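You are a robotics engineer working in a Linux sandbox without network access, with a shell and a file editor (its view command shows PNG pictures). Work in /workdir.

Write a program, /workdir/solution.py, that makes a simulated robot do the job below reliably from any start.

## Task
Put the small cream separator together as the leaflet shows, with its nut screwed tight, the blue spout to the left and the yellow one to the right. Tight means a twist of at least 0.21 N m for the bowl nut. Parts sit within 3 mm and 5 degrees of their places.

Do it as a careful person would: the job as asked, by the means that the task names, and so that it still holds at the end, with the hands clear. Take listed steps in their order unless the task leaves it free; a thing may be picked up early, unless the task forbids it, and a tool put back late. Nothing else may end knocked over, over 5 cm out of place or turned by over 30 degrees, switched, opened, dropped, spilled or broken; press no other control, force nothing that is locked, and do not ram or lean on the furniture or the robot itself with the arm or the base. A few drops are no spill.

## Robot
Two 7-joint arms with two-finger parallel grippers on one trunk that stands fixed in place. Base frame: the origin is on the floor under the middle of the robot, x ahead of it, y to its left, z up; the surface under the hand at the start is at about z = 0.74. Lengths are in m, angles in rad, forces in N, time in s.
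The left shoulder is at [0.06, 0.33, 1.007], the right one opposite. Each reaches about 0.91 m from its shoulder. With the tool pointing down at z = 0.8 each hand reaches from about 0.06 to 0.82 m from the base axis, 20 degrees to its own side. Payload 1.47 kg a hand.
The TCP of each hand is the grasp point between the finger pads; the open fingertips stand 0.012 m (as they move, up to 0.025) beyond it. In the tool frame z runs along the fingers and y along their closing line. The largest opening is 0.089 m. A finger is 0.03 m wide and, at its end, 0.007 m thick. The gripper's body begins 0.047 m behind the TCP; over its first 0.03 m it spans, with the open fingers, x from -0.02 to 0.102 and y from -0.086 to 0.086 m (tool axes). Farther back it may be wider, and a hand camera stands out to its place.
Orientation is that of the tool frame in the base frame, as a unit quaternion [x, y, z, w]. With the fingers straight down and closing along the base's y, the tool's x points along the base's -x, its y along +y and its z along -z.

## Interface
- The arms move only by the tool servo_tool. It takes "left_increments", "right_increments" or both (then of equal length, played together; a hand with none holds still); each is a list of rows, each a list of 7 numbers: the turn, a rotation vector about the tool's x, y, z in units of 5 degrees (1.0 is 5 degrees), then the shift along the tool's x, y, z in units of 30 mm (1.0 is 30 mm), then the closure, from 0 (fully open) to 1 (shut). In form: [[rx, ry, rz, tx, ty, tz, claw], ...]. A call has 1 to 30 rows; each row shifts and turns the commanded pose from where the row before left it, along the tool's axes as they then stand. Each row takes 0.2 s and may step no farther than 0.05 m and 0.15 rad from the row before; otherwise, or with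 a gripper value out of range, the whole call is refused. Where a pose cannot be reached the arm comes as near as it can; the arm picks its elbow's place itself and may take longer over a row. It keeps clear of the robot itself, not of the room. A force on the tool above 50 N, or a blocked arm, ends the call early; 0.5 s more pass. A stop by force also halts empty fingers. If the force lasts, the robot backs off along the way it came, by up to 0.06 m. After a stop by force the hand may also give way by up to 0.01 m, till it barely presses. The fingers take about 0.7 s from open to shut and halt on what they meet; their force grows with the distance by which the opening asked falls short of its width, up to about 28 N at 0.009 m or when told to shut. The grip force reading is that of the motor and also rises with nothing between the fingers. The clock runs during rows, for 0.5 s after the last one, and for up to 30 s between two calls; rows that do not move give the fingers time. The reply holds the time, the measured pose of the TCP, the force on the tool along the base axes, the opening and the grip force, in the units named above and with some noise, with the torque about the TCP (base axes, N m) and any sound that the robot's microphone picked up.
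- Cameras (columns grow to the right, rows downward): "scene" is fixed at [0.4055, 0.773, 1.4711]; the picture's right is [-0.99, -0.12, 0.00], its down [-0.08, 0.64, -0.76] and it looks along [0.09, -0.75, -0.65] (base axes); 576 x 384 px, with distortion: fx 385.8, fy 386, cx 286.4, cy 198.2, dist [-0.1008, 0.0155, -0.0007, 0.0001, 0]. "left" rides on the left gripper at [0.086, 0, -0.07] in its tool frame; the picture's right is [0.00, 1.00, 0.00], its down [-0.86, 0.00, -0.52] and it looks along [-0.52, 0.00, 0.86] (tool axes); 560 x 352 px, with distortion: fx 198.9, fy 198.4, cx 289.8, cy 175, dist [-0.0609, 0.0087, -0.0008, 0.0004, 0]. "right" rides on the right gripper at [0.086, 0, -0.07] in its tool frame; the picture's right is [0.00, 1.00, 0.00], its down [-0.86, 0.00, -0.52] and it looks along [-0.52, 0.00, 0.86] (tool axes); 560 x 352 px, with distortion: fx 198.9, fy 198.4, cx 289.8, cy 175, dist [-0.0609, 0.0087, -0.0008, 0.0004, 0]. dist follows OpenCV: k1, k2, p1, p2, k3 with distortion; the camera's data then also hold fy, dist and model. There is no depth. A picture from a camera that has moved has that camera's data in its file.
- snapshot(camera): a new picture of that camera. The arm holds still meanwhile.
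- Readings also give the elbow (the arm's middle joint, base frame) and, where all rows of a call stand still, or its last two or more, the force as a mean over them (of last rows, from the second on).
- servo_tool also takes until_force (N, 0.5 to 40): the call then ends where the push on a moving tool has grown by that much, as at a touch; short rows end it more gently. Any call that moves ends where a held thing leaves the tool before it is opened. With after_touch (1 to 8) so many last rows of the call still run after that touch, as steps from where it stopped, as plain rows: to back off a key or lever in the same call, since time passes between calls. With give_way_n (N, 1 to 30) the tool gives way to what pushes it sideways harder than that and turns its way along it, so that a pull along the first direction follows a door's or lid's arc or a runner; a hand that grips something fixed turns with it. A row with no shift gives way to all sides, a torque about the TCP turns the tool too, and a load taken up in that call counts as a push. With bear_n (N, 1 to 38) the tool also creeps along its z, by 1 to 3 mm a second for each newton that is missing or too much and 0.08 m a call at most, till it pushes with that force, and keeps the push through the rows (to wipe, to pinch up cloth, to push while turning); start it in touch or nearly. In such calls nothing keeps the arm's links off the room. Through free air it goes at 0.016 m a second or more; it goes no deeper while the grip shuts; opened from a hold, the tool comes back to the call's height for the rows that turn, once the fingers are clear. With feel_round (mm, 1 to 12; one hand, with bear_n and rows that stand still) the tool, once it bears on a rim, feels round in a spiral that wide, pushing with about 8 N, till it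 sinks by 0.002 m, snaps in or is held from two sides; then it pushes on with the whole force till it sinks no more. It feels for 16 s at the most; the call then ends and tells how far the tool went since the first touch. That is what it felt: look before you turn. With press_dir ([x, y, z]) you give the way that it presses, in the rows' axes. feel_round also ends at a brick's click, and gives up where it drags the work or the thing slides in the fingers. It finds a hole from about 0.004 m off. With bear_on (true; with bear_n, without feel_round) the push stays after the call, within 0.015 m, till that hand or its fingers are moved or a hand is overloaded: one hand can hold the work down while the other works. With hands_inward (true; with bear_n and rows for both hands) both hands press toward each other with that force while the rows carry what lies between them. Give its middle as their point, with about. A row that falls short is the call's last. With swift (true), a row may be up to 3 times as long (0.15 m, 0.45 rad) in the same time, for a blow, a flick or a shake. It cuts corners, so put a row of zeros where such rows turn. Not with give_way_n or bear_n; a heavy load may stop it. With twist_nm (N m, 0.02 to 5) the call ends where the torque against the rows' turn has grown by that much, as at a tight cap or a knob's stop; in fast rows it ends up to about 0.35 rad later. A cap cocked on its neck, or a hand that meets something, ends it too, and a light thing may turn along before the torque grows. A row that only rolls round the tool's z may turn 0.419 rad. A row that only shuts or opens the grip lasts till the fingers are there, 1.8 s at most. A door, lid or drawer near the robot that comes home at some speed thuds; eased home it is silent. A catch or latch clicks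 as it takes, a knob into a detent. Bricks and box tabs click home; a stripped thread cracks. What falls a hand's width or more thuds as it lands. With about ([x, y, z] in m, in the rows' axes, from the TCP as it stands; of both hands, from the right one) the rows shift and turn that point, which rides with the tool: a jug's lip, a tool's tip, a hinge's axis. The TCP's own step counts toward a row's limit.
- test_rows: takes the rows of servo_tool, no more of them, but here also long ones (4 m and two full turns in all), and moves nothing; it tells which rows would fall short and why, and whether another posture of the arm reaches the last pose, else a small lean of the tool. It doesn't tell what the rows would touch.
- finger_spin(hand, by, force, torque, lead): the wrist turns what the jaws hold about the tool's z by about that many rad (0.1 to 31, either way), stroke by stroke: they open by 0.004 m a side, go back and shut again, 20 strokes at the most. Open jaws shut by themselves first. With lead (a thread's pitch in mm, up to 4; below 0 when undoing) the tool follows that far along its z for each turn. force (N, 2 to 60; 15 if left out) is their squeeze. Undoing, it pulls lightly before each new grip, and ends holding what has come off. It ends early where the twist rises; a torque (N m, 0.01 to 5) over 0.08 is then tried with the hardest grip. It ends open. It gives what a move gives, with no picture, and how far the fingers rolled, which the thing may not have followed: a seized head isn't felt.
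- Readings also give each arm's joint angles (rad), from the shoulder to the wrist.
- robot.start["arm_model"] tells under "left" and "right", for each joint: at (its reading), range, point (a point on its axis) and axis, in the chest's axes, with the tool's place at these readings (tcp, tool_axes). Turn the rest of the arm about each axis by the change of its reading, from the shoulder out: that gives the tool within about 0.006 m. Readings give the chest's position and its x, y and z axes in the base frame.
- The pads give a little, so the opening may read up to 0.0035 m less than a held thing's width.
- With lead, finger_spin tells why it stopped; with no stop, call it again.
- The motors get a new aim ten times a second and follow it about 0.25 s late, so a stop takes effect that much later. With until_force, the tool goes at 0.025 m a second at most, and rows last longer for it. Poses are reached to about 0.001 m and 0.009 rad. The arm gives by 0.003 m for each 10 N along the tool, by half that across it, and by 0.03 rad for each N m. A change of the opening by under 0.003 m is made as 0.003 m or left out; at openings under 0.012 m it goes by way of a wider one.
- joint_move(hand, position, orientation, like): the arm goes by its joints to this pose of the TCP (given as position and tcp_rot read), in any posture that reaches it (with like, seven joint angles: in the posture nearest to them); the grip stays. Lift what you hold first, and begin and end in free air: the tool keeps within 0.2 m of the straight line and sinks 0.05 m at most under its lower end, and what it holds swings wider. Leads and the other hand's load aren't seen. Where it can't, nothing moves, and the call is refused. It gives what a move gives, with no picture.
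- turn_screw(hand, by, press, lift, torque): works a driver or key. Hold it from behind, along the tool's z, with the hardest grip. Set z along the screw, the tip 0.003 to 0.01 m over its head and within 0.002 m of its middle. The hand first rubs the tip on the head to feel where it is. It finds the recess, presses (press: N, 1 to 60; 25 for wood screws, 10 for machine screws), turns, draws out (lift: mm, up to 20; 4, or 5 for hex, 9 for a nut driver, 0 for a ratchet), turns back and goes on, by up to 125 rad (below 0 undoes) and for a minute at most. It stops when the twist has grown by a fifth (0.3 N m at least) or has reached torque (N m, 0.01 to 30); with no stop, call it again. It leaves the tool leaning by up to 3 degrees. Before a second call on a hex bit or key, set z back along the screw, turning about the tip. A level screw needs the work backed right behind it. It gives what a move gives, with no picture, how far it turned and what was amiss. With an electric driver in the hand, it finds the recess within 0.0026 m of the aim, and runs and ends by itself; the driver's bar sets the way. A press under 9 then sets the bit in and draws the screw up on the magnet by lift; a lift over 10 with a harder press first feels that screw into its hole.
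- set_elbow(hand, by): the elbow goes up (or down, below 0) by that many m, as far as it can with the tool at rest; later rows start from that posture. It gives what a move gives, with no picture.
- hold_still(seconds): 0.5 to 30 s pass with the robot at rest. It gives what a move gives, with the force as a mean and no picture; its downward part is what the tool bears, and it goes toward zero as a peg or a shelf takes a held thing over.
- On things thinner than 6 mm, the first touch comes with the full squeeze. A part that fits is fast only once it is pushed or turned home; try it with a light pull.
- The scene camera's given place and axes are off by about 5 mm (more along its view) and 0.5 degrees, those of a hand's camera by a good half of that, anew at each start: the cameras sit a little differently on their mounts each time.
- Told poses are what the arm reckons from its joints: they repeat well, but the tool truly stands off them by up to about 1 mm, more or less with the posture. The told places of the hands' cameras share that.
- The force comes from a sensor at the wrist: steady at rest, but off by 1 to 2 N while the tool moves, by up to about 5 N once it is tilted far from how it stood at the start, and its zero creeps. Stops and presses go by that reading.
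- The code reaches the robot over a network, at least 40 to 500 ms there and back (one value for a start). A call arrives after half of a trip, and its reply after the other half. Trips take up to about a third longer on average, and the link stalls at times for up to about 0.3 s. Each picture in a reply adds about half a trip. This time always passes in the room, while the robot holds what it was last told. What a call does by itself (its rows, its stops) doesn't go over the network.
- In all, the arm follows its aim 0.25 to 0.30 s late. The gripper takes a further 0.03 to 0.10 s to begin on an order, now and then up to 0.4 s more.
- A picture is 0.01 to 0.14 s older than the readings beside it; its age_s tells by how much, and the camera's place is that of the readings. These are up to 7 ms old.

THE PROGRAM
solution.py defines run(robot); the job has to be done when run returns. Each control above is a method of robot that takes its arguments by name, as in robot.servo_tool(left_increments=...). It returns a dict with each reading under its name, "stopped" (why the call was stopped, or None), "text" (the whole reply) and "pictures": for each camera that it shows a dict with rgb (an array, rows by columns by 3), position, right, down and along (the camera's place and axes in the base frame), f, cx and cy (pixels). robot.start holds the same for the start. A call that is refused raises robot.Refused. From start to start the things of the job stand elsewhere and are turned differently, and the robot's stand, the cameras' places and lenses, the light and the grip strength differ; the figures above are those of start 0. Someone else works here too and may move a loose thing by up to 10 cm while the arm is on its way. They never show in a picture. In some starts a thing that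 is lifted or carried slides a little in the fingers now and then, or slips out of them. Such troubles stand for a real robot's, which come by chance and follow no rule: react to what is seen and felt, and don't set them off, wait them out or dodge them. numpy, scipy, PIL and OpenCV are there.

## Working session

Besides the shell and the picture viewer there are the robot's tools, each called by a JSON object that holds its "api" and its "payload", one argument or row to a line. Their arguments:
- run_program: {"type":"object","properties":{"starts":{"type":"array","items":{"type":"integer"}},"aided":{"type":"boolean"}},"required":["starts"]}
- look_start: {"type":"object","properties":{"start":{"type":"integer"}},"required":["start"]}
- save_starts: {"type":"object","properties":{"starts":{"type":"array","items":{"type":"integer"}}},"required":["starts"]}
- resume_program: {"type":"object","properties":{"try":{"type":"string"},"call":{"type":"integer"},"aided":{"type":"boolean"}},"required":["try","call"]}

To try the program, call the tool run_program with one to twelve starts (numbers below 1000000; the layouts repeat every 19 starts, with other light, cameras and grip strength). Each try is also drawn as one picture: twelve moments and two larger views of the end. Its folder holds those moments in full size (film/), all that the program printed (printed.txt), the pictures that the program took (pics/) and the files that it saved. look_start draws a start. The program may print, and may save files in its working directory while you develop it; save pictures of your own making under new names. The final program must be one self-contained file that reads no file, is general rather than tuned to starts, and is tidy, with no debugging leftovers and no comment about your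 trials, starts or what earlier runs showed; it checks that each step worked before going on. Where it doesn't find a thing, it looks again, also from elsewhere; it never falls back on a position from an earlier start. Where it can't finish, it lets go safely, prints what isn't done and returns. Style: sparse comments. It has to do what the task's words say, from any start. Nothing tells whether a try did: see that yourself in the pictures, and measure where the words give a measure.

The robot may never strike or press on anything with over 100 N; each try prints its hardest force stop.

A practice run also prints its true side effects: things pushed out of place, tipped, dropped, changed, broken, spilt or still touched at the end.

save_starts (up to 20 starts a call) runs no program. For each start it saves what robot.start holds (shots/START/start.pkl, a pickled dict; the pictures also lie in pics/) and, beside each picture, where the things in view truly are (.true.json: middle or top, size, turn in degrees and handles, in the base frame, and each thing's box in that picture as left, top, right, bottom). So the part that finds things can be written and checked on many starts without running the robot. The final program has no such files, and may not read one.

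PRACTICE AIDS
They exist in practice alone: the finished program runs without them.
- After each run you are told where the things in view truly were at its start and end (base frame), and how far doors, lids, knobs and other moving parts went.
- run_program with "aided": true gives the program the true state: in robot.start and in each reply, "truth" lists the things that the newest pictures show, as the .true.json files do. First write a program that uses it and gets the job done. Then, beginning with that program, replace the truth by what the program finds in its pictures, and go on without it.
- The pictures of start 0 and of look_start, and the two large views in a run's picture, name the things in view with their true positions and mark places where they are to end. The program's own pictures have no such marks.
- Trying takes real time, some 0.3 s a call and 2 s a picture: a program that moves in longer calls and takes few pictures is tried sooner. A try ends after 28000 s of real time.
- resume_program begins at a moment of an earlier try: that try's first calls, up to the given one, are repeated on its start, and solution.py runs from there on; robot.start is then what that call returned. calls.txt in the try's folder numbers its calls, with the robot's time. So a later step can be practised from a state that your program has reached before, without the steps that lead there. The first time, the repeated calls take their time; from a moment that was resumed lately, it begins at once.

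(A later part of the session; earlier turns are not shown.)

```bash
cd /workdir; cat dev/geo.py; cat dev/e4.py dev/e5.py dev/e6.py dev/e7.py
```

```text
import numpy as np, cv2, pickle
from scipy.spatial.transform import Rotation as Rot
from scipy.optimize import least_squares
np.set_printoptions(precision=4,suppress=True,linewidth=200)
MOUNT_R=Rot.from_matrix(np.array([[0,1,0],[-0.8557,0,-0.5174],[-0.5174,0,0.8557]]).T).as_matrix()
MOUNT_P=np.array([0.0862,0,-0.0698])
class V:
    def __init__(s,pic,tool=None):
        s.pic=pic; s.rgb=pic['rgb']; s.img=cv2.GaussianBlur(pic['rgb'].astype(np.float32),(0,0),0.6)
        s.p0=np.array(pic['position'],float); s.R0=Rot.from_matrix(np.column_stack([pic['right'],pic['down'],pic['along']])).as_matrix()
        if tool is not None:
            s.p0=tool[0]+tool[1]@MOUNT_P; s.R0=tool[1]@MOUNT_R
        s.mount(np.zeros(6))
    def mount(s,m):
        s.p=s.p0+s.R0@m[:3]; s.R=s.R0@Rot.from_rotvec(m[3:]).as_matrix()
    def proj(s,X):
        c=(X-s.p)@s.R; x=c[...,0]/c[...,2]; y=c[...,1]/c[...,2]; r2=x*x+y*y
        k1,k2,p1,p2,k3=s.pic['dist']; g=1+r2*(k1+r2*(k2+r2*k3))
        return np.stack([s.pic['f']*(x*g+2*p1*x*y+p2*(r2+2*x*x))+s.pic['cx'], s.pic['fy']*(y*g+p1*(r2+2*y*y)+2*p2*x*y)+s.pic['cy']],-1)
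    def samp(s,uv,img=None):
        img=s.img if img is None else img
        sh=uv.shape[:-1]; u=uv.reshape(-1,sh[-1],2).astype(np.float32)
        return cv2.remap(img,u[...,0],u[...,1],cv2.INTER_CUBIC,borderMode=cv2.BORDER_REPLICATE).reshape(*sh,-1)
    def ray(s,uv):
        K=np.array([[s.pic['f'],0,s.pic['cx']],[0,s.pic['fy'],s.pic['cy']],[0,0,1]])
        x=cv2.undistortPointsIter(np.array(uv,float).reshape(-1,1,2),K,np.array(s.pic['dist']),None,None,(3,30,1e-9))[:,0]
        return np.c_[x,np.ones(len(x))]@s.R.T
def circ(x,y,r,z,a): return np.stack([x+r*np.cos(a),y+r*np.sin(a),z+0*a],-1)
def rzmap(vs,xy,rmax,z0,z1,st=0.00025,n=48):
    rs=np.arange(st*4,rmax,st); zs=np.arange(z1,z0,-st); a=np.linspace(0,2*np.pi,n,endpoint=False)
    out=np.zeros((len(zs),len(rs)))
    for v in vs:
        for i,z in enumerate(zs):
            P=circ(xy[0],xy[1],rs[:,None],z,a[None]+0*rs[:,None]); P2=circ(xy[0],xy[1],rs[:,None],z,a[None]+0*rs[:,None]+1e-3)
            u=v.proj(P); t=v.proj(P2)-u; t/=np.linalg.norm(t,axis=-1,keepdims=True); nr=np.stack([t[...,1],-t[...,0]],-1)
            g=np.linalg.norm(v.samp(u+.5*nr)-v.samp(u-.5*nr),axis=-1)
            out[i]+=np.sqrt(g).mean(1)
    return out/len(vs),rs,zs
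def showrz(o,rs,zs,k=3,title=''):
    from scipy.ndimage import maximum_filter
    im=cv2.applyColorMap((255*(o-o.min())/(o.max()-o.min())).astype(np.uint8),cv2.COLORMAP_INFERNO)
    im=cv2.resize(im,None,fx=k,fy=k,interpolation=cv2.INTER_NEAREST)
    pk=np.argwhere((o==maximum_filter(o,7))); pk=sorted(pk,key=lambda p:-o[tuple(p)])[:10]
    print(title,[(round(rs[j]*1e3,1),round((zs[i]-.74)*1e3,1),round(o[i,j],1)) for i,j in pk].__repr__().replace('np.float64',''))
    for r in np.arange(0.01,rs[-1],0.01):
        x=int((r-rs[0])/(rs[1]-rs[0])*k); cv2.putText(im,str(round(r*1e3)),(x-8,12),0,0.4,(0,255,0)); cv2.line(im,(x,14),(x,22),(0,255,0))
    for z in np.arange(0.74,zs[0],0.01):
        y=int((zs[0]-z)/(zs[0]-zs[1])*k); cv2.putText(im,str(round((z-.74)*1e3)),(10,y+4),0,0.4,(0,255,0)); cv2.line(im,(0,y),(8,y),(0,255,0))
    return im
def hcat(l):
    h=max(i.shape[0] for i in l); return np.hstack([np.pad(i,((0,h-i.shape[0]),(0,4),(0,0))) for i in l])
def grid(l,n):
    l=l+[l[0]*0]*(-len(l)%n)
    return np.vstack([np.hstack(l[i:i+n]) for i in range(0,len(l),n)])
def load(path,usetool=False):
    out=[]
    for t,h,r in pickle.load(open(path,'rb')):
        d=t[1]; tool=(np.array(d[h+'_position']),Rot.from_quat(d[h+'_tcp_rot']).as_matrix())
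        v=V(r['pictures'][h],tool if usetool else None); v.tag=t[0]; v.hand=h; v.tool=tool; v.read=d; out.append(v)
    return out
def edges(v,P,P2,w,st=0.5):
    u=v.proj(P); t=v.proj(P2)-u; t/=np.linalg.norm(t,axis=-1,keepdims=True); n=np.stack([t[:,1],-t[:,0]],-1)
    d=np.arange(-w-1,w+1.01,st)
    pr=sum(v.samp(u[:,None]+d[None,:,None]*n[:,None]+k*t[:,None]) for k in(-1,0,1))/3
    pr=np.sqrt(np.maximum(pr,0)+4)*20 if 0 else pr
    g=np.linalg.norm(pr[:,2:]-pr[:,:-2],axis=-1); d=d[1:-1]
    pk=(g[:,1:-1]>=g[:,:-2])&(g[:,1:-1]>g[:,2:])
    sc=pk*np.sqrt(g[:,1:-1])*np.exp(-.5*(d[1:-1]/w)**2*2)
    j=sc.argmax(1)+1; i=np.arange(len(u)); a,b,c=g[i,j-1],g[i,j],g[i,j+1]
    off=d[j]+st*np.clip(.5*(a-c)/(a-2*b+c-1e-9),-1,1)
    ok=(sc.max(1)>0)&(b>4)&(u[:,0]>3)&(u[:,0]<556)&(u[:,1]>3)&(u[:,1]<348)
    return u+off[:,None]*n,n,ok,b
def bundle(vs,objs,m0,ws=(5,3,2,1.5,1.5),fitm=True,n=72,quiet=False):
    # objs: dict tag -> [x,y,[[r,z,freeR,freeZ],...]]
    a=np.linspace(0,2*np.pi,n,endpoint=False); m=m0.copy()
    def pack():
        x=list(m)
        for o in objs.values():
            x+=o[:2]
            for c in o[2]: x+=c[:2]
        return np.array(x)
    def unpack(x):
        m[:]=x[:6];k=6
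        for o in objs.values():
            o[:2]=x[k:k+2];k+=2
            for c in o[2]: c[:2]=x[k:k+2];k+=2
        for v in vs: v.mount(m)
    free=[fitm]*6
    for o in objs.values():
        free+=[1,1]
        for c in o[2]: free+=c[2:4]
    free=np.array(free,bool); unpack(pack())
    for w in ws:
        obs=[]
        for v in vs:
            if v.tag not in objs: continue
            o=objs[v.tag]
            for c in o[2]:
                aa=a
                if len(c)>4:
                    az=np.arctan2(v.p[1]-o[1],v.p[0]-o[0]); aa=a[c[4](np.cos(a-az))]
                e,nr,ok,g=edges(v,circ(o[0],o[1],c[0],c[1],aa),circ(o[0],o[1],c[0],c[1],aa+1e-3),w)
                obs.append((v,o,c,aa[ok],e[ok],nr[ok]))
        x0=pack()
        def res(y):
            x=x0.copy();x[free]=y;unpack(x)
            return np.concatenate([((v.proj(circ(o[0],o[1],c[0],c[1],aa))-e)*nr).sum(1) for v,o,c,aa,e,nr in obs]+[m[:3]/0.004,m[3:]/0.006])
        r=least_squares(res,x0[free],loss='cauchy',f_scale=max(0.3,w/6),x_scale=1e-3); rr=res(r.x)
    if not quiet:
        print('mount',m*1e3,'med',np.median(abs(rr)))
        for t,o in objs.items(): print(t,np.round(o[:2],5),[(round(float(c[0])*1e3,2),round(float(c[1]-.74)*1e3,2)) for c in o[2]])
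    return m
def overlay(v,o,k=4,half=60,pts=40):
    c=v.proj(np.array([o[0],o[1],np.mean([c[1] for c in o[2]])])); x0,y0=(c-half).astype(int)
    im=cv2.warpAffine(v.rgb[...,::-1],np.array([[k,0,-k*x0+(k-1)/2],[0,k,-k*y0+(k-1)/2]],float),(2*half*k,2*half*k),flags=cv2.INTER_CUBIC)
    for c in o[2]:
        for u in v.proj(circ(o[0],o[1],c[0],c[1],np.linspace(0,2*np.pi,pts))):
            cv2.circle(im,tuple(np.round((u-[x0,y0])*k+(k-1)/2).astype(int)),1,(0,255,0),-1)
    return im
import json
def truth(i):
    seen={}
    for c in ['scene','left','right']:
        for t in json.load(open(f'/workdir/shots/{i}/pics/000_{c}.true.json'))['things']:
            seen[(t['name'],tuple(t['centre']))]=t
    return list(seen.values())
def start(i): return pickle.load(open(f'/workdir/shots/{i}/start.pkl','rb'))
def run(robot):
    b=B2(robot); h='left'; S=np.array([0.5302,0.0498]); R=Rz(np.radians(90))@DOWN
    b.go('right',[0.25,-0.45,1.1],DOWN)
    b.go(h,[0.4,0.15,1.0],R)
    def put(name,xy,foot,w,tz,seat,top,Rp=R):
        z=foot+tz+tip(w); off=z-foot
        b.go(h,[*xy,0.97],Rp,w=w+0.016)
        b.fine(h,[*xy,z+0.05]); b.pic(h,'pre '+name)
        b.go(h,[*xy,z],step=0.02); b.grip(h,0,'grasp '+name)
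        b.go(h,[*xy,z+0.03],step=0.01,tag='lift')
        b.go(h,[*xy,0.925+off]); b.pic(h,'held '+name); b.truth(name)
        b.go(h,[*S,0.925+off],R); b.fine(h,[*S,0.912+off]); b.pic(h,'over '+name); b.truth(name)
        if name=='bowl nut': return off
        r=b.go(h,[*S,seat+off+0.006],step=0.003,until_force=4); print('  foot at',b.pose(h)[0][2]-off); b.show(h,'down')
        if not r['stopped']:
            r=b.go(h,[*S,seat+off-0.012],step=0.0015,until_force=3); print('  foot at',b.pose(h)[0][2]-off); b.show(h,'down')
        b.pic(h,'seat '+name); b.truth(name)
        b.grip(h,w+0.007,'open')
        b.go(h,[*S,0.95]); b.pic(h,'after '+name); b.truth(name)
    put('disc carrier',[.3838,-.0108],.74,.019,.024,.835,0)
    for i,xy in enumerate([[.502,.208],[.512,.292],[.522,.377],[.596,.282],[.606,.367]]):
        put('cone disc',xy,.7675,.055,-.002,.838+.003*i,0,Rz(np.radians(130))@DOWN)
    put('necked disc',[.587,.198],.7675,.0276,.019,.853,0,Rz(np.radians(180))@DOWN)
    put('bowl hood',[.360,.2945],.74,.038,.050,.835,0)
    off=put('bowl nut',[.4342,.2728],.74,.030,.002,.9,0)
    b.dump()
def run(robot):
    b=B2(robot); h='left'; S=np.array([0.5302,0.0498]); b.claw[h]=1
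    for i in range(2):
        b.last=robot.finger_spin(hand=h,by=20,force=20,torque=0.3,lead=1.5); b.show(h,'spin'); print(b.last['left_joint angles'],{k:v for k,v in b.last.items() if not k.startswith(('left_','right_','truth','text','chest'))})
        b.pic(h,'nut2'); b.truth('bowl nut')
    b.cmd[h]=b.pose(h)
    b.grip(h,0,'grip')
    b.last=robot.hold_still(seconds=1); b.show(h,'still')
    for i in range(6):
        b.last=robot.servo_tool(left_increments=[[0,0,.1,0,0,0,1]]*2); b.show(h,'turn'); print(Rot.from_matrix(b.pose(h)[1]@DOWN.T).as_rotvec(degrees=True))
        if abs(b.last['left_ft_torque'][2])>0.33: break
    b.pic(h,'nut2'); b.truth('bowl nut')
    b.cmd[h]=b.pose(h)
    b.grip(h,0.045,'open')
    b.go(h,[*S,0.97]); b.pic(h,'after nut')
    b.go(h,[.3,.4,1.05]); 
    b.dump()
def run(robot):
    b=B2(robot); h='right'; S=np.array([0.5302,0.0500])
    def yawto(p,y0,y1,tilt=0):
        n=max(1,int(abs(y1-y0)//100)+1)
        for y in np.linspace(y0,y1,n+1)[1:]: b.go(h,p,Rz(np.radians(y))@Ry(np.radians(tilt))@DOWN)
    def put(name,c,cy,goff,w,tz,seat,yaw0,yaw1,yawprev,tilt=0,opening=.016,clear=.915):
        # c ring centre; goff grasp offset in world at pick
        z=0.74+tz+tip(w); off=z-0.74; xy=np.array(c)+goff
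        yawto([*(xy-[.04,.02]),0.97],yawprev,yaw0,tilt); b.grip(h,w+opening)
        b.fine(h,[*xy,z+0.05]); b.pic(h,'pre '+name)
        b.go(h,[*xy,z],step=0.003,until_force=4,tag='down');  b.pic(h,'at '+name); b.grip(h,0,'grasp '+name)
        b.go(h,[*xy,z+0.03],step=0.01,tag='lift')
        b.go(h,[*(xy-[.03,.015]),clear+.015+off]); b.pic(h,'held '+name); b.show(h,'held'); print(b.last['right_mean force']); b.truth(name)
        g=(Rz(np.radians(yaw1-yaw0))@[*goff,0])[:2]
        yawto([*(S+g),clear+.015+off],yaw0,yaw1,tilt); b.fine(h,[*(S+g),clear+off]); b.pic(h,'over '+name); b.truth(name)
        b.fine(h,[*(S+g),seat+off+.014]); b.pic(h,'near '+name)
        r=b.go(h,[*(S+g),seat+off-0.012],step=0.0015,until_force=3); print('  foot at',b.pose(h)[0][2]-off); b.show(h,'down')
        b.pic(h,'seat '+name); b.truth(name)
        b.grip(h,w+0.007,'open')
        b.go(h,[*(S+g),clear+off+.01]); b.pic(h,'after '+name); b.truth(name)
    u=lambda a:np.array([np.cos(np.radians(a)),np.sin(np.radians(a))])
    yawto([.45,-.2,1.0],0,-108)
    put('milk spout',np.array([.709,-.063])-.026*u(-108),0,.068*u(-108),.017,.006,.857,-108,-270,-108)
    put('cream spout',[.4727,-.152],0,.068*u(-82),.017,.006,.880,-82,-90,-270)
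    put('float chamber',[.4258,-.4058],0,np.zeros(2),.051,.025,.902,-180,-180,-90)
    b.go(h,[.45,-.1,1.02])
    put('milk float',[.387,.105],0,np.zeros(2),.013,.012,.915,-180,-180,-180,clear=.955)
    put('milk tank',[.652,-.3065],0,.0635*u(180),.003,.046,.943,-90,-45,-180,clear=.96,opening=.025)
    b.go(h,[.3,-.4,1.1]); b.pic('left','end')
    b.dump()
def run(robot):
    b=B2(robot); h='right'; S=np.array([0.5302,0.0500])
    def yawto(p,y0,y1,tilt=0):
        n=max(1,int(abs(y1-y0)//100)+1)
        for y in np.linspace(y0,y1,n+1)[1:]: b.go(h,p,Rz(np.radians(y))@Ry(np.radians(tilt))@DOWN)
    def put(name,c,cy,goff,w,tz,seat,yaw0,yaw1,yawprev,tilt=0,opening=.016,clear=.915):
        # c ring centre; goff grasp offset in world at pick
        z=0.74+tz+tip(w); off=z-0.74; xy=np.array(c)+goff; lean=(Rz(np.radians(yaw0))@Ry(np.radians(tilt))@DOWN)[:2,2]*(tip(w)-.008); xy=xy-lean; goff=goff-lean
        yawto([*(xy-[.04,.02]),0.97],yawprev,yaw0,tilt); b.grip(h,w+opening)
        b.fine(h,[*xy,z+0.05]); b.pic(h,'pre '+name)
        b.go(h,[*xy,z],step=0.003,until_force=4,tag='down');  b.pic(h,'at '+name); b.grip(h,0,'grasp '+name)
        b.go(h,[*xy,z+0.03],step=0.01,tag='lift')
        b.go(h,[*(xy-[.03,.015]),clear+.015+off]); b.pic(h,'held '+name); b.show(h,'held'); print(b.last['right_mean force']); b.truth(name)
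        g=(Rz(np.radians(yaw1-yaw0))@[*goff,0])[:2]
        yawto([*(S+g),clear+.015+off],yaw0,yaw1,tilt); b.fine(h,[*(S+g),clear+off]); b.pic(h,'over '+name); b.truth(name)
        b.fine(h,[*(S+g),seat+off+.014]); b.pic(h,'near '+name)
        r=b.go(h,[*(S+g),seat+off-0.012],step=0.0015,until_force=3); print('  foot at',b.pose(h)[0][2]-off); b.show(h,'down')
        b.pic(h,'seat '+name); b.truth(name)
        b.grip(h,w+(0.0035 if w>.01 else .012),'open')
        b.go(h,[*(S+g),clear+off+.01]); b.pic(h,'after '+name); b.truth(name)
    u=lambda a:np.array([np.cos(np.radians(a)),np.sin(np.radians(a))])
    b.go(h,[.45,-.1,1.02])
    put('milk float',[.387,.105],0,np.zeros(2),.013,.018,.917,-180,-180,-180,clear=.955)
    put('milk tank',[.652,-.3065],0,.0635*u(-90),.003,.048,.943,-180,-180,-180,clear=.96,opening=.025,tilt=15)
    b.go(h,[.3,-.4,1.1]); b.pic('left','end'); b.pic(h,'end')
    b.dump()
```

{"api": "run_program", "payload": {
  "starts": [1,2,3,4,5,6,7,8,9],
  "aided": true
}}

```text
start 1: the program ran to its end; ended at 39 s after 20 calls; force stops 0; side effects: none; picture: runs/013_start1/film.png
truly, at the start (base frame, m): disc carrier middle [0.371, 0.095, 0.763], turned 4.0 degrees; cone disc middle [0.406, 0.373, 0.776], turned -79.0 degrees; cone disc middle [0.421, 0.29, 0.776], turned -79.0 degrees; cone disc middle [0.437, 0.206, 0.776], turned -79.0 degrees; cone disc middle [0.489, 0.389, 0.776], turned -79.0 degrees; cone disc middle [0.505, 0.305, 0.776], turned -79.0 degrees; necked disc middle [0.521, 0.222, 0.783], turned -79.0 degrees; bowl hood middle [0.645, 0.117, 0.771], turned 180.0 degrees; milk spout middle [0.612, -0.118, 0.754], turned 154.0 degrees; cream spout middle [0.38, -0.172, 0.754], turned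 116.0 degrees; float chamber middle [0.402, -0.477, 0.763], turned 114.0 degrees; milk float middle [0.317, 0.222, 0.753], turned -145.0 degrees; milk tank middle [0.567, -0.294, 0.772], turned 8.0 degrees; bowl nut middle [0.295, 0.071, 0.746], turned 148.0 degrees; drying board middle [0.463, 0.298, 0.764], turned -79.0 degrees; small separator crank middle [0.565, 0.0, 0.771], turned to 0.0 degrees (shut 0.0, open 360.0)
truly, at the end (base frame, m): disc carrier middle [0.371, 0.095, 0.763], turned 4.0 degrees; cone disc middle [0.406, 0.373, 0.776], turned -79.0 degrees; cone disc middle [0.421, 0.29, 0.776], turned -79.0 degrees; cone disc middle [0.437, 0.206, 0.776], turned -79.0 degrees; cone disc middle [0.489, 0.389, 0.776], turned -79.0 degrees; cone disc middle [0.505, 0.305, 0.776], turned -79.0 degrees; necked disc middle [0.521, 0.222, 0.783], turned -79.0 degrees; bowl hood middle [0.645, 0.117, 0.771], turned 180.0 degrees; milk spout middle [0.612, -0.118, 0.754], turned 154.0 degrees; cream spout middle [0.38, -0.172, 0.754], turned 116.0 degrees; float chamber middle [0.402, -0.477, 0.763], turned 114.0 degrees; milk float middle [0.317, 0.222, 0.753], turned -145.0 degrees; milk tank middle [0.567, -0.294, 0.772], turned 8.0 degrees; bowl nut middle [0.295, 0.071, 0.746], turned 148.0 degrees; drying board middle [0.463, 0.298, 0.764], turned -79.0 degrees
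truly, parts that move: small separator crank turns from 0 (shut) to 360 (open) degrees: 0 at the start, 0 to 0 on the way, 0 at the end
[0.488 0.002]
7 view [0.4677 0.3621 1.    ] [-0.3  0.1  0. ] F [-0.4, -0.6, 0.0] T [0.07, -0.04, 0.05] w 0.0887 0.0 t 20.1 []
10 view [0.4673 0.1024 1.0004] [-0.7  0.4  0.4] F [-0.3, -1.0, 0.4] T [0.12, -0.01, 0.07] w 0.0887 0.0 t 24.3 []
14 view [ 0.4681 -0.3774  1.0001] [0.1 0.6 0.1] F [0.3, 0.1, -0.2] T [-0.01, 0.02, -0.01] w 0.0887 0.0 t 30.6 []
17 view [ 0.4683 -0.1179  0.9997] [ 0.3  0.1 -0.3] F [0.1, 0.0, -0.3] T [0.0, -0.01, -0.01] w 0.0887 0.0 t 34.8 []

start 2: the program ran to its end; ended at 38 s after 20 calls; force stops 0; side effects: none; picture: runs/013_start2/film.png
truly, at the start (base frame, m): disc carrier middle [0.822, 0.414, 0.763], turned 52.0 degrees; cone disc middle [0.612, 0.47, 0.776], turned -85.0 degrees; cone disc middle [0.62, 0.385, 0.776], turned -85.0 degrees; cone disc middle [0.628, 0.301, 0.776], turned -85.0 degrees; cone disc middle [0.697, 0.478, 0.776], turned -85.0 degrees; cone disc middle [0.704, 0.393, 0.776], turned -85.0 degrees; necked disc middle [0.712, 0.309, 0.783], turned -85.0 degrees; bowl hood middle [0.458, 0.479, 0.771], turned 24.0 degrees; milk spout middle [0.762, -0.032, 0.754], turned 138.0 degrees; cream spout middle [0.54, 0.003, 0.754], turned -53.0 degrees; float chamber middle [0.498, -0.209, 0.763], turned -79.0 degrees; milk float middle [0.481, 0.214, 0.753], turned -76.0 degrees; milk tank middle [0.693, -0.279, 0.772], turned -148.0 degrees; bowl nut middle [0.53, 0.289, 0.746], turned -49.0 degrees
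truly, at the end (base frame, m): disc carrier middle [0.822, 0.414, 0.763], turned 52.0 degrees; cone disc middle [0.612, 0.47, 0.776], turned -85.0 degrees; cone disc middle [0.62, 0.385, 0.776], turned -85.0 degrees; cone disc middle [0.628, 0.301, 0.776], turned -85.0 degrees; cone disc middle [0.697, 0.478, 0.776], turned -85.0 degrees; cone disc middle [0.704, 0.393, 0.776], turned -85.0 degrees; necked disc middle [0.712, 0.309, 0.783], turned -85.0 degrees; bowl hood middle [0.458, 0.479, 0.771], turned 24.0 degrees; milk spout middle [0.762, -0.032, 0.754], turned 138.0 degrees; cream spout middle [0.54, 0.003, 0.754], turned -53.0 degrees; float chamber middle [0.498, -0.209, 0.763], turned -79.0 degrees; milk float middle [0.481, 0.214, 0.753], turned -76.0 degrees; milk tank middle [0.693, -0.279, 0.772], turned -148.0 degrees; bowl nut middle [0.53, 0.289, 0.746], turned -49.0 degrees
truly, parts that move: small separator crank turns from 0 (shut) to 360 (open) degrees: 0 at the start, 0 to 0 on the way, 0 at the end
[0.632 0.146]
7 view [0.6123 0.5061 0.9993] [ 0.3  0.1 -0.7] F [0.4, -0.1, -0.1] T [0.0, 0.02, -0.03] w 0.0889 0.1 t 19.6 []
10 view [0.6119 0.2464 0.9997] [-0.1  0.4 -0.3] F [0.2, 0.0, -0.3] T [-0.01, 0.0, -0.03] w 0.0889 0.1 t 22.7 []
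14 view [ 0.6117 -0.2343  0.9998] [-0.3 -0.3 -0.2] F [0.2, -0.2, -0.4] T [-0.04, -0.03, 0.02] w 0.0889 0.2 t 29.3 []
17 view [0.6112 0.0258 0.9998] [-0.8 -0.2 -0.2] F [0.2, -0.1, -0.5] T [-0.05, -0.04, 0.02] w 0.0889 0.1 t 32.6 []

start 3: the program ran to its end; ended at 36 s after 20 calls; force stops 0; side effects: none; picture: runs/013_start3/film.png
truly, at the start (base frame, m): disc carrier middle [0.487, 0.06, 0.763], turned -105.0 degrees; cone disc middle [0.673, 0.369, 0.776], turned -87.0 degrees; cone disc middle [0.677, 0.284, 0.776], turned -87.0 degrees; cone disc middle [0.681, 0.199, 0.776], turned -87.0 degrees; cone disc middle [0.758, 0.373, 0.776], turned -87.0 degrees; cone disc middle [0.762, 0.288, 0.776], turned -87.0 degrees; necked disc middle [0.766, 0.203, 0.783], turned -87.0 degrees; bowl hood middle [0.506, 0.365, 0.771], turned 109.0 degrees; milk spout middle [0.77, -0.053, 0.754], turned 24.0 degrees; cream spout middle [0.563, -0.15, 0.754], turned -149.0 degrees; float chamber middle [0.564, -0.357, 0.763], turned -43.0 degrees; milk float middle [0.58, 0.114, 0.753], turned -14.0 degrees; milk tank middle [0.745, -0.341, 0.772], turned -146.0 degrees; bowl nut middle [0.567, 0.251, 0.746], turned 97.0 degrees
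truly, at the end (base frame, m): disc carrier middle [0.487, 0.06, 0.763], turned -105.0 degrees; cone disc middle [0.673, 0.369, 0.776], turned -87.0 degrees; cone disc middle [0.677, 0.284, 0.776], turned -87.0 degrees; cone disc middle [0.681, 0.199, 0.776], turned -87.0 degrees; cone disc middle [0.758, 0.373, 0.776], turned -87.0 degrees; cone disc middle [0.762, 0.288, 0.776], turned -87.0 degrees; necked disc middle [0.766, 0.203, 0.783], turned -87.0 degrees; bowl hood middle [0.506, 0.365, 0.771], turned 109.0 degrees; milk spout middle [0.77, -0.053, 0.754], turned 24.0 degrees; cream spout middle [0.563, -0.15, 0.754], turned -149.0 degrees; float chamber middle [0.564, -0.357, 0.763], turned -43.0 degrees; milk float middle [0.58, 0.114, 0.753], turned -14.0 degrees; milk tank middle [0.745, -0.341, 0.772], turned -146.0 degrees; bowl nut middle [0.567, 0.251, 0.746], turned 97.0 degrees
truly, parts that move: small separator crank turns from 0 (shut) to 360 (open) degrees: 0 at the start, 0 to 0 on the way, 0 at the end
[ 0.628 -0.002]
7 view [0.6072 0.3584 1.0003] [-0.8  0.4  0.3] F [-0.4, 0.4, 0.6] T [-0.09, -0.02, -0.04] w 0.0888 0.2 t 19.2 []
10 view [0.6082 0.0984 1.0008] [0.2 0.4 0.8] F [-0.1, 0.5, 0.1] T [-0.1, -0.02, -0.06] w 0.0888 0.1 t 22.3 []
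14 view [ 0.6085 -0.3818  1.0006] [0.5 0.2 0.6] F [0.5, 0.3, 0.4] T [-0.03, 0.08, -0.02] w 0.0888 0.0 t 28.2 []
17 view [ 0.608  -0.122   1.0005] [-0.  -0.   0.5] F [0.2, -0.1, -0.2] T [0.03, 0.0, 0.03] w 0.0888 0.0 t 31.4 []

start 4: the program ran to its end; ended at 35 s after 20 calls; force stops 0; side effects: none; picture: runs/013_start4/film.png
truly, at the start (base frame, m): disc carrier middle [0.706, 0.096, 0.763], turned -13.0 degrees; cone disc middle [0.548, 0.351, 0.776], turned -75.0 degrees; cone disc middle [0.57, 0.269, 0.776], turned -75.0 degrees; cone disc middle [0.591, 0.187, 0.776], turned -75.0 degrees; cone disc middle [0.63, 0.373, 0.776], turned -75.0 degrees; cone disc middle [0.652, 0.291, 0.776], turned -75.0 degrees; necked disc middle [0.673, 0.208, 0.783], turned -75.0 degrees; bowl hood middle [0.438, 0.256, 0.771], turned -159.0 degrees; milk spout middle [0.657, -0.163, 0.754], turned 32.0 degrees; cream spout middle [0.494, -0.153, 0.754], turned 88.0 degrees; float chamber middle [0.375, -0.273, 0.763], turned -93.0 degrees; milk float middle [0.384, 0.02, 0.753], turned 166.0 degrees; milk tank middle [0.53, -0.34, 0.772], turned -9.0 degrees; bowl nut middle [0.353, 0.086, 0.746], turned 3.0 degrees; small separator crank middle [0.615, 0.0, 0.771], turned to 0.0 degrees (shut 0.0, open 360.0)
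truly, at the end (base frame, m): disc carrier middle [0.706, 0.096, 0.763], turned -13.0 degrees; cone disc middle [0.548, 0.351, 0.776], turned -75.0 degrees; cone disc middle [0.57, 0.269, 0.776], turned -75.0 degrees; cone disc middle [0.591, 0.187, 0.776], turned -75.0 degrees; cone disc middle [0.63, 0.373, 0.776], turned -75.0 degrees; cone disc middle [0.652, 0.291, 0.776], turned -75.0 degrees; necked disc middle [0.673, 0.208, 0.783], turned -75.0 degrees; bowl hood middle [0.438, 0.256, 0.771], turned -159.0 degrees; milk spout middle [0.657, -0.163, 0.754], turned 32.0 degrees; cream spout middle [0.494, -0.153, 0.754], turned 88.0 degrees; float chamber middle [0.375, -0.273, 0.763], turned -93.0 degrees; milk float middle [0.384, 0.02, 0.753], turned 166.0 degrees; milk tank middle [0.53, -0.34, 0.772], turned -9.0 degrees; bowl nut middle [0.353, 0.086, 0.746], turned 3.0 degrees; drying board middle [0.611, 0.28, 0.764], turned -75.0 degrees
truly, parts that move: small separator crank turns from 0 (shut) to 360 (open) degrees: 0 at the start, 0 to 0 on the way, 0 at the end
[ 0.532 -0.002]
7 view [0.5119 0.3585 1.0003] [-0.1  0.5  0.3] F [0.0, -0.1, 0.5] T [0.01, 0.0, 0.01] w 0.0888 0.0 t 18.9 []
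10 view [0.5118 0.0987 0.9999] [-0.2  0.7 -0.1] F [-0.1, 0.0, 0.0] T [-0.02, -0.02, 0.0] w 0.0888 0.0 t 22.2 []
14 view [ 0.5118 -0.3813  1.0004] [-0.2  0.7  0.4] F [0.3, -0.1, -0.4] T [-0.02, 0.0, 0.03] w 0.0888 0.0 t 27.7 []
17 view [ 0.5119 -0.1216  1.0005] [-0.1  0.4  0.5] F [0.0, -0.1, 0.0] T [-0.02, -0.02, 0.04] w 0.0888 0.0 t 31.0 []

start 5: the program ran to its end; ended at 35 s after 20 calls; force stops 0; side effects: none; picture: runs/013_start5/film.png
truly, at the start (base frame, m): disc carrier middle [0.441, 0.278, 0.763], turned 132.0 degrees; cone disc middle [0.538, 0.346, 0.776], turned -88.0 degrees; cone disc middle [0.54, 0.261, 0.776], turned -88.0 degrees; cone disc middle [0.543, 0.176, 0.776], turned -88.0 degrees; cone disc middle [0.623, 0.349, 0.776], turned -88.0 degrees; cone disc middle [0.625, 0.264, 0.776], turned -88.0 degrees; necked disc middle [0.628, 0.179, 0.783], turned -88.0 degrees; bowl hood middle [0.732, 0.264, 0.771], turned -50.0 degrees; milk spout middle [0.651, -0.146, 0.754], turned -109.0 degrees; cream spout middle [0.457, -0.04, 0.754], turned 116.0 degrees; float chamber middle [0.438, -0.275, 0.763], turned 113.0 degrees; milk float middle [0.709, 0.122, 0.753], turned 30.0 degrees; milk tank middle [0.651, -0.33, 0.772], turned -77.0 degrees; bowl nut middle [0.603, 0.447, 0.746], turned 79.0 degrees; drying board middle [0.583, 0.262, 0.764], turned -88.0 degrees
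truly, at the end (base frame, m): disc carrier middle [0.441, 0.278, 0.763], turned 132.0 degrees; cone disc middle [0.538, 0.346, 0.776], turned -88.0 degrees; cone disc middle [0.54, 0.261, 0.776], turned -88.0 degrees; cone disc middle [0.543, 0.176, 0.776], turned -88.0 degrees; cone disc middle [0.623, 0.349, 0.776], turned -88.0 degrees; cone disc middle [0.625, 0.264, 0.776], turned -88.0 degrees; necked disc middle [0.628, 0.179, 0.783], turned -88.0 degrees; bowl hood middle [0.732, 0.264, 0.771], turned -50.0 degrees; milk spout middle [0.651, -0.146, 0.754], turned -109.0 degrees; cream spout middle [0.457, -0.04, 0.754], turned 116.0 degrees; float chamber middle [0.438, -0.275, 0.763], turned 113.0 degrees; milk float middle [0.709, 0.122, 0.753], turned 30.0 degrees; milk tank middle [0.651, -0.33, 0.772], turned -77.0 degrees; bowl nut middle [0.603, 0.447, 0.746], turned 79.0 degrees; drying board middle [0.583, 0.262, 0.764], turned -88.0 degrees
truly, parts that move: small separator crank turns from 0 (shut) to 360 (open) degrees: 0 at the start, 0 to 0 on the way, 0 at the end
[0.588 0.05 ]
7 view [0.5678 0.4101 0.9995] [-0.2  0.1 -0.5] F [-0.2, -0.1, -0.1] T [0.01, -0.07, 0.05] w 0.0888 0.0 t 18.6 []
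10 view [0.5673 0.1502 0.9999] [-0.7  0.2 -0.1] F [-0.1, -0.3, 0.1] T [0.02, -0.04, 0.06] w 0.0888 0.0 t 21.8 []
14 view [ 0.5686 -0.3299  1.0004] [0.6 0.1 0.4] F [0.4, 0.5, -0.2] T [-0.06, 0.03, -0.07] w 0.0888 0.0 t 27.5 []
17 view [ 0.5683 -0.0703  0.9997] [ 0.3 -0.3 -0.3] F [-0.4, 0.9, -0.6] T [-0.11, -0.09, -0.11] w 0.0888 0.1 t 30.7 []

start 6: the program ran to its end; ended at 37 s after 20 calls; force stops 0; side effects: none; picture: runs/013_start6/film.png
truly, at the start (base frame, m): disc carrier middle [0.529, 0.32, 0.763], turned -171.0 degrees; cone disc middle [0.642, 0.478, 0.776], turned -98.0 degrees; cone disc middle [0.629, 0.394, 0.776], turned -98.0 degrees; cone disc middle [0.617, 0.309, 0.776], turned -98.0 degrees; cone disc middle [0.726, 0.465, 0.776], turned -98.0 degrees; cone disc middle [0.713, 0.381, 0.776], turned -98.0 degrees; necked disc middle [0.701, 0.297, 0.783], turned -98.0 degrees; bowl hood middle [0.459, 0.454, 0.771], turned -155.0 degrees; milk spout middle [0.719, -0.113, 0.754], turned -58.0 degrees; cream spout middle [0.532, -0.042, 0.754], turned -155.0 degrees; float chamber middle [0.481, -0.198, 0.763], turned 92.0 degrees; milk float middle [0.725, 0.031, 0.753], turned 11.0 degrees; milk tank middle [0.71, -0.3, 0.772], turned -167.0 degrees; bowl nut middle [0.49, 0.211, 0.746], turned -37.0 degrees
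truly, at the end (base frame, m): disc carrier middle [0.529, 0.32, 0.763], turned -171.0 degrees; cone disc middle [0.642, 0.478, 0.776], turned -98.0 degrees; cone disc middle [0.629, 0.394, 0.776], turned -98.0 degrees; cone disc middle [0.617, 0.309, 0.776], turned -98.0 degrees; cone disc middle [0.726, 0.465, 0.776], turned -98.0 degrees; cone disc middle [0.713, 0.381, 0.776], turned -98.0 degrees; necked disc middle [0.701, 0.297, 0.783], turned -98.0 degrees; bowl hood middle [0.459, 0.454, 0.771], turned -155.0 degrees; milk spout middle [0.719, -0.113, 0.754], turned -58.0 degrees; cream spout middle [0.532, -0.042, 0.754], turned -155.0 degrees; float chamber middle [0.481, -0.198, 0.763], turned 92.0 degrees; milk float middle [0.725, 0.031, 0.753], turned 11.0 degrees; milk tank middle [0.71, -0.3, 0.772], turned -167.0 degrees; bowl nut middle [0.49, 0.211, 0.746], turned -37.0 degrees
truly, parts that move: small separator crank turns from 0 (shut) to 360 (open) degrees: 0 at the start, 0 to 0 on the way, 0 at the end
[0.632 0.098]
7 view [0.6123 0.4584 1.0006] [0.3 0.4 0.6] F [-0.1, 1.0, -0.4] T [-0.13, -0.05, -0.09] w 0.0888 0.0 t 19.3 []
10 view [0.6123 0.1982 1.0003] [0.3 0.2 0.3] F [0.2, 0.6, -0.2] T [-0.09, 0.02, -0.06] w 0.0888 0.0 t 22.8 []
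14 view [ 0.6121 -0.281   1.0005] [0.1 1.  0.5] F [0.1, -0.3, 0.2] T [0.05, 0.02, 0.02] w 0.0888 0.0 t 28.9 []
17 view [ 0.6117 -0.0229  0.9998] [-0.3 -0.9 -0.2] F [0.2, -0.3, 0.8] T [0.03, 0.08, 0.04] w 0.0888 0.0 t 32.4 []

start 7: the program ran to its end; ended at 34 s after 20 calls; force stops 0; side effects: none; picture: runs/013_start7/film.png
truly, at the start (base frame, m): disc carrier middle [0.333, 0.206, 0.763], turned -173.0 degrees; cone disc middle [0.47, 0.312, 0.776], turned -87.0 degrees; cone disc middle [0.474, 0.227, 0.776], turned -87.0 degrees; cone disc middle [0.477, 0.142, 0.776], turned -87.0 degrees; cone disc middle [0.555, 0.316, 0.776], turned -87.0 degrees; cone disc middle [0.558, 0.231, 0.776], turned -87.0 degrees; necked disc middle [0.562, 0.146, 0.783], turned -87.0 degrees; bowl hood middle [0.302, 0.033, 0.771], turned 51.0 degrees; milk spout middle [0.567, -0.096, 0.754], turned -120.0 degrees; cream spout middle [0.327, -0.159, 0.754], turned 80.0 degrees; float chamber middle [0.396, -0.362, 0.763], turned 14.0 degrees; milk float middle [0.331, 0.352, 0.753], turned -142.0 degrees; milk tank middle [0.652, -0.301, 0.772], turned 171.0 degrees; bowl nut middle [0.392, 0.122, 0.746], turned -32.0 degrees; small separator crank middle [0.515, 0.0, 0.771], turned to 0.0 degrees (shut 0.0, open 360.0)
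truly, at the end (base frame, m): disc carrier middle [0.333, 0.206, 0.763], turned -173.0 degrees; cone disc middle [0.47, 0.312, 0.776], turned -87.0 degrees; cone disc middle [0.474, 0.227, 0.776], turned -87.0 degrees; cone disc middle [0.477, 0.142, 0.776], turned -87.0 degrees; cone disc middle [0.555, 0.316, 0.776], turned -87.0 degrees; cone disc middle [0.558, 0.231, 0.776], turned -87.0 degrees; necked disc middle [0.562, 0.146, 0.783], turned -87.0 degrees; bowl hood middle [0.302, 0.033, 0.771], turned 51.0 degrees; milk spout middle [0.567, -0.096, 0.754], turned -120.0 degrees; cream spout middle [0.327, -0.159, 0.754], turned 80.0 degrees; float chamber middle [0.396, -0.362, 0.763], turned 14.0 degrees; milk float middle [0.331, 0.352, 0.753], turned -142.0 degrees; milk tank middle [0.652, -0.301, 0.772], turned 171.0 degrees; bowl nut middle [0.392, 0.122, 0.746], turned -32.0 degrees; drying board middle [0.516, 0.229, 0.764], turned -87.0 degrees
truly, parts that move: small separator crank turns from 0 (shut) to 360 (open) degrees: 0 at the start, 0 to 0 on the way, 0 at the end
[0.424 0.002]
7 view [0.4036 0.362  1.0001] [-0.4 -0.   0.1] F [0.4, 0.2, 0.3] T [-0.01, 0.05, 0.01] w 0.0889 0.0 t 18.5 []
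10 view [0.4031 0.1019 1.0003] [-0.9 -0.1  0.3] F [0.2, 0.2, 0.3] T [-0.02, 0.05, 0.0] w 0.0889 0.1 t 21.7 []
14 view [ 0.4035 -0.3779  0.9997] [-0.5  0.1 -0.3] F [-0.1, 0.3, -0.2] T [-0.05, -0.02, -0.03] w 0.0889 0.0 t 26.8 []
17 view [ 0.4037 -0.1187  1.0002] [-0.3 -0.7  0.2] F [0.0, 0.0, 0.0] T [-0.02, 0.02, -0.02] w 0.0889 0.0 t 30.8 []

start 8: the program ran to its end; ended at 35 s after 20 calls; force stops 0; side effects: none; picture: runs/013_start8/film.png
truly, at the start (base frame, m): disc carrier middle [0.671, 0.123, 0.763], turned 152.0 degrees; cone disc middle [0.61, 0.391, 0.776], turned -90.0 degrees; cone disc middle [0.61, 0.306, 0.776], turned -90.0 degrees; cone disc middle [0.609, 0.221, 0.776], turned -90.0 degrees; cone disc middle [0.695, 0.391, 0.776], turned -90.0 degrees; cone disc middle [0.695, 0.306, 0.776], turned -90.0 degrees; necked disc middle [0.694, 0.221, 0.783], turned -90.0 degrees; bowl hood middle [0.386, 0.364, 0.771], turned -138.0 degrees; milk spout middle [0.648, -0.091, 0.754], turned 172.0 degrees; cream spout middle [0.412, -0.121, 0.754], turned -109.0 degrees; float chamber middle [0.447, -0.384, 0.763], turned 41.0 degrees; milk float middle [0.413, 0.062, 0.753], turned 62.0 degrees; milk tank middle [0.709, -0.328, 0.772], turned -163.0 degrees; bowl nut middle [0.392, 0.177, 0.746], turned -149.0 degrees
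truly, at the end (base frame, m): disc carrier middle [0.671, 0.123, 0.763], turned 152.0 degrees; cone disc middle [0.61, 0.391, 0.776], turned -90.0 degrees; cone disc middle [0.61, 0.306, 0.776], turned -90.0 degrees; cone disc middle [0.609, 0.221, 0.776], turned -90.0 degrees; cone disc middle [0.695, 0.391, 0.776], turned -90.0 degrees; cone disc middle [0.695, 0.306, 0.776], turned -90.0 degrees; necked disc middle [0.694, 0.221, 0.783], turned -90.0 degrees; bowl hood middle [0.386, 0.364, 0.771], turned -138.0 degrees; milk spout middle [0.648, -0.091, 0.754], turned 172.0 degrees; cream spout middle [0.412, -0.121, 0.754], turned -109.0 degrees; float chamber middle [0.447, -0.384, 0.763], turned 41.0 degrees; milk float middle [0.413, 0.062, 0.753], turned 62.0 degrees; milk tank middle [0.709, -0.328, 0.772], turned -163.0 degrees; bowl nut middle [0.392, 0.177, 0.746], turned -149.0 degrees
truly, parts that move: small separator crank turns from 0 (shut) to 360 (open) degrees: 0 at the start, 0 to 0 on the way, 0 at the end
[0.528 0.05 ]
7 view [0.5079 0.4106 1.0003] [-0.1  0.6  0.3] F [-0.9, -0.7, 0.2] T [0.1, -0.11, 0.04] w 0.0888 0.1 t 18.4 []
10 view [0.5073 0.1498 1.0001] [-0.7 -0.2  0.1] F [-0.7, -0.4, 0.1] T [0.04, -0.07, 0.01] w 0.0888 0.0 t 21.8 []
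14 view [ 0.5083 -0.329   1.0005] [0.3 1.  0.5] F [-0.5, -0.9, -0.1] T [0.13, -0.09, 0.05] w 0.0888 0.0 t 27.4 []
17 view [ 0.5079 -0.0689  0.9999] [-0.1  1.1 -0.1] F [-0.1, -0.8, -0.4] T [0.11, -0.04, 0.07] w 0.0888 0.0 t 30.7 []

start 9: the program ran to its end; ended at 40 s after 20 calls; force stops 0; side effects: none; picture: runs/013_start9/film.png
truly, at the start (base frame, m): disc carrier middle [0.404, 0.183, 0.763], turned -18.0 degrees; cone disc middle [0.583, 0.339, 0.776], turned -114.0 degrees; cone disc middle [0.548, 0.261, 0.776], turned -114.0 degrees; cone disc middle [0.513, 0.184, 0.776], turned -114.0 degrees; cone disc middle [0.66, 0.304, 0.776], turned -114.0 degrees; cone disc middle [0.625, 0.226, 0.776], turned -114.0 degrees; necked disc middle [0.59, 0.149, 0.783], turned -114.0 degrees; bowl hood middle [0.405, 0.291, 0.771], turned -119.0 degrees; milk spout middle [0.707, -0.138, 0.754], turned 129.0 degrees; cream spout middle [0.495, -0.209, 0.754], turned 36.0 degrees; float chamber middle [0.483, -0.43, 0.763], turned -39.0 degrees; milk float middle [0.465, 0.057, 0.753], turned -26.0 degrees; milk tank middle [0.72, -0.377, 0.772], turned -155.0 degrees; bowl nut middle [0.445, 0.449, 0.746], turned 97.0 degrees
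truly, at the end (base frame, m): disc carrier middle [0.404, 0.183, 0.763], turned -18.0 degrees; cone disc middle [0.583, 0.339, 0.776], turned -114.0 degrees; cone disc middle [0.548, 0.261, 0.776], turned -114.0 degrees; cone disc middle [0.513, 0.184, 0.776], turned -114.0 degrees; cone disc middle [0.66, 0.304, 0.776], turned -114.0 degrees; cone disc middle [0.625, 0.226, 0.776], turned -114.0 degrees; necked disc middle [0.59, 0.149, 0.783], turned -114.0 degrees; bowl hood middle [0.405, 0.291, 0.771], turned -119.0 degrees; milk spout middle [0.707, -0.138, 0.754], turned 129.0 degrees; cream spout middle [0.495, -0.209, 0.754], turned 36.0 degrees; float chamber middle [0.483, -0.43, 0.763], turned -39.0 degrees; milk float middle [0.465, 0.057, 0.753], turned -26.0 degrees; milk tank middle [0.72, -0.377, 0.772], turned -155.0 degrees; bowl nut middle [0.445, 0.449, 0.746], turned 97.0 degrees; drying board middle [0.587, 0.244, 0.764], turned -114.0 degrees
truly, parts that move: small separator crank turns from 0 (shut) to 360 (open) degrees: 0 at the start, 0 to 0 on the way, 0 at the end
[ 0.576 -0.006]
7 view [0.5557 0.3546 1.0003] [-0.3  0.6  0.3] F [-0.1, 0.1, 0.1] T [0.0, -0.02, 0.02] w 0.0889 0.0 t 21.2 []
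10 view [0.5552 0.0943 1.0001] [-0.8  0.3  0.1] F [0.1, -0.1, 0.1] T [0.03, 0.0, 0.03] w 0.0889 0.1 t 24.9 []
14 view [ 0.5563 -0.3855  0.9996] [ 0.3  0.5 -0.4] F [-0.5, 0.4, 0.1] T [-0.06, -0.07, -0.02] w 0.0889 0.0 t 32.1 []
17 view [ 0.5564 -0.1263  1.0002] [ 0.4 -0.3  0.2] F [0.2, 0.6, 0.3] T [-0.1, 0.04, -0.05] w 0.0889 0.0 t 35.8 []
```

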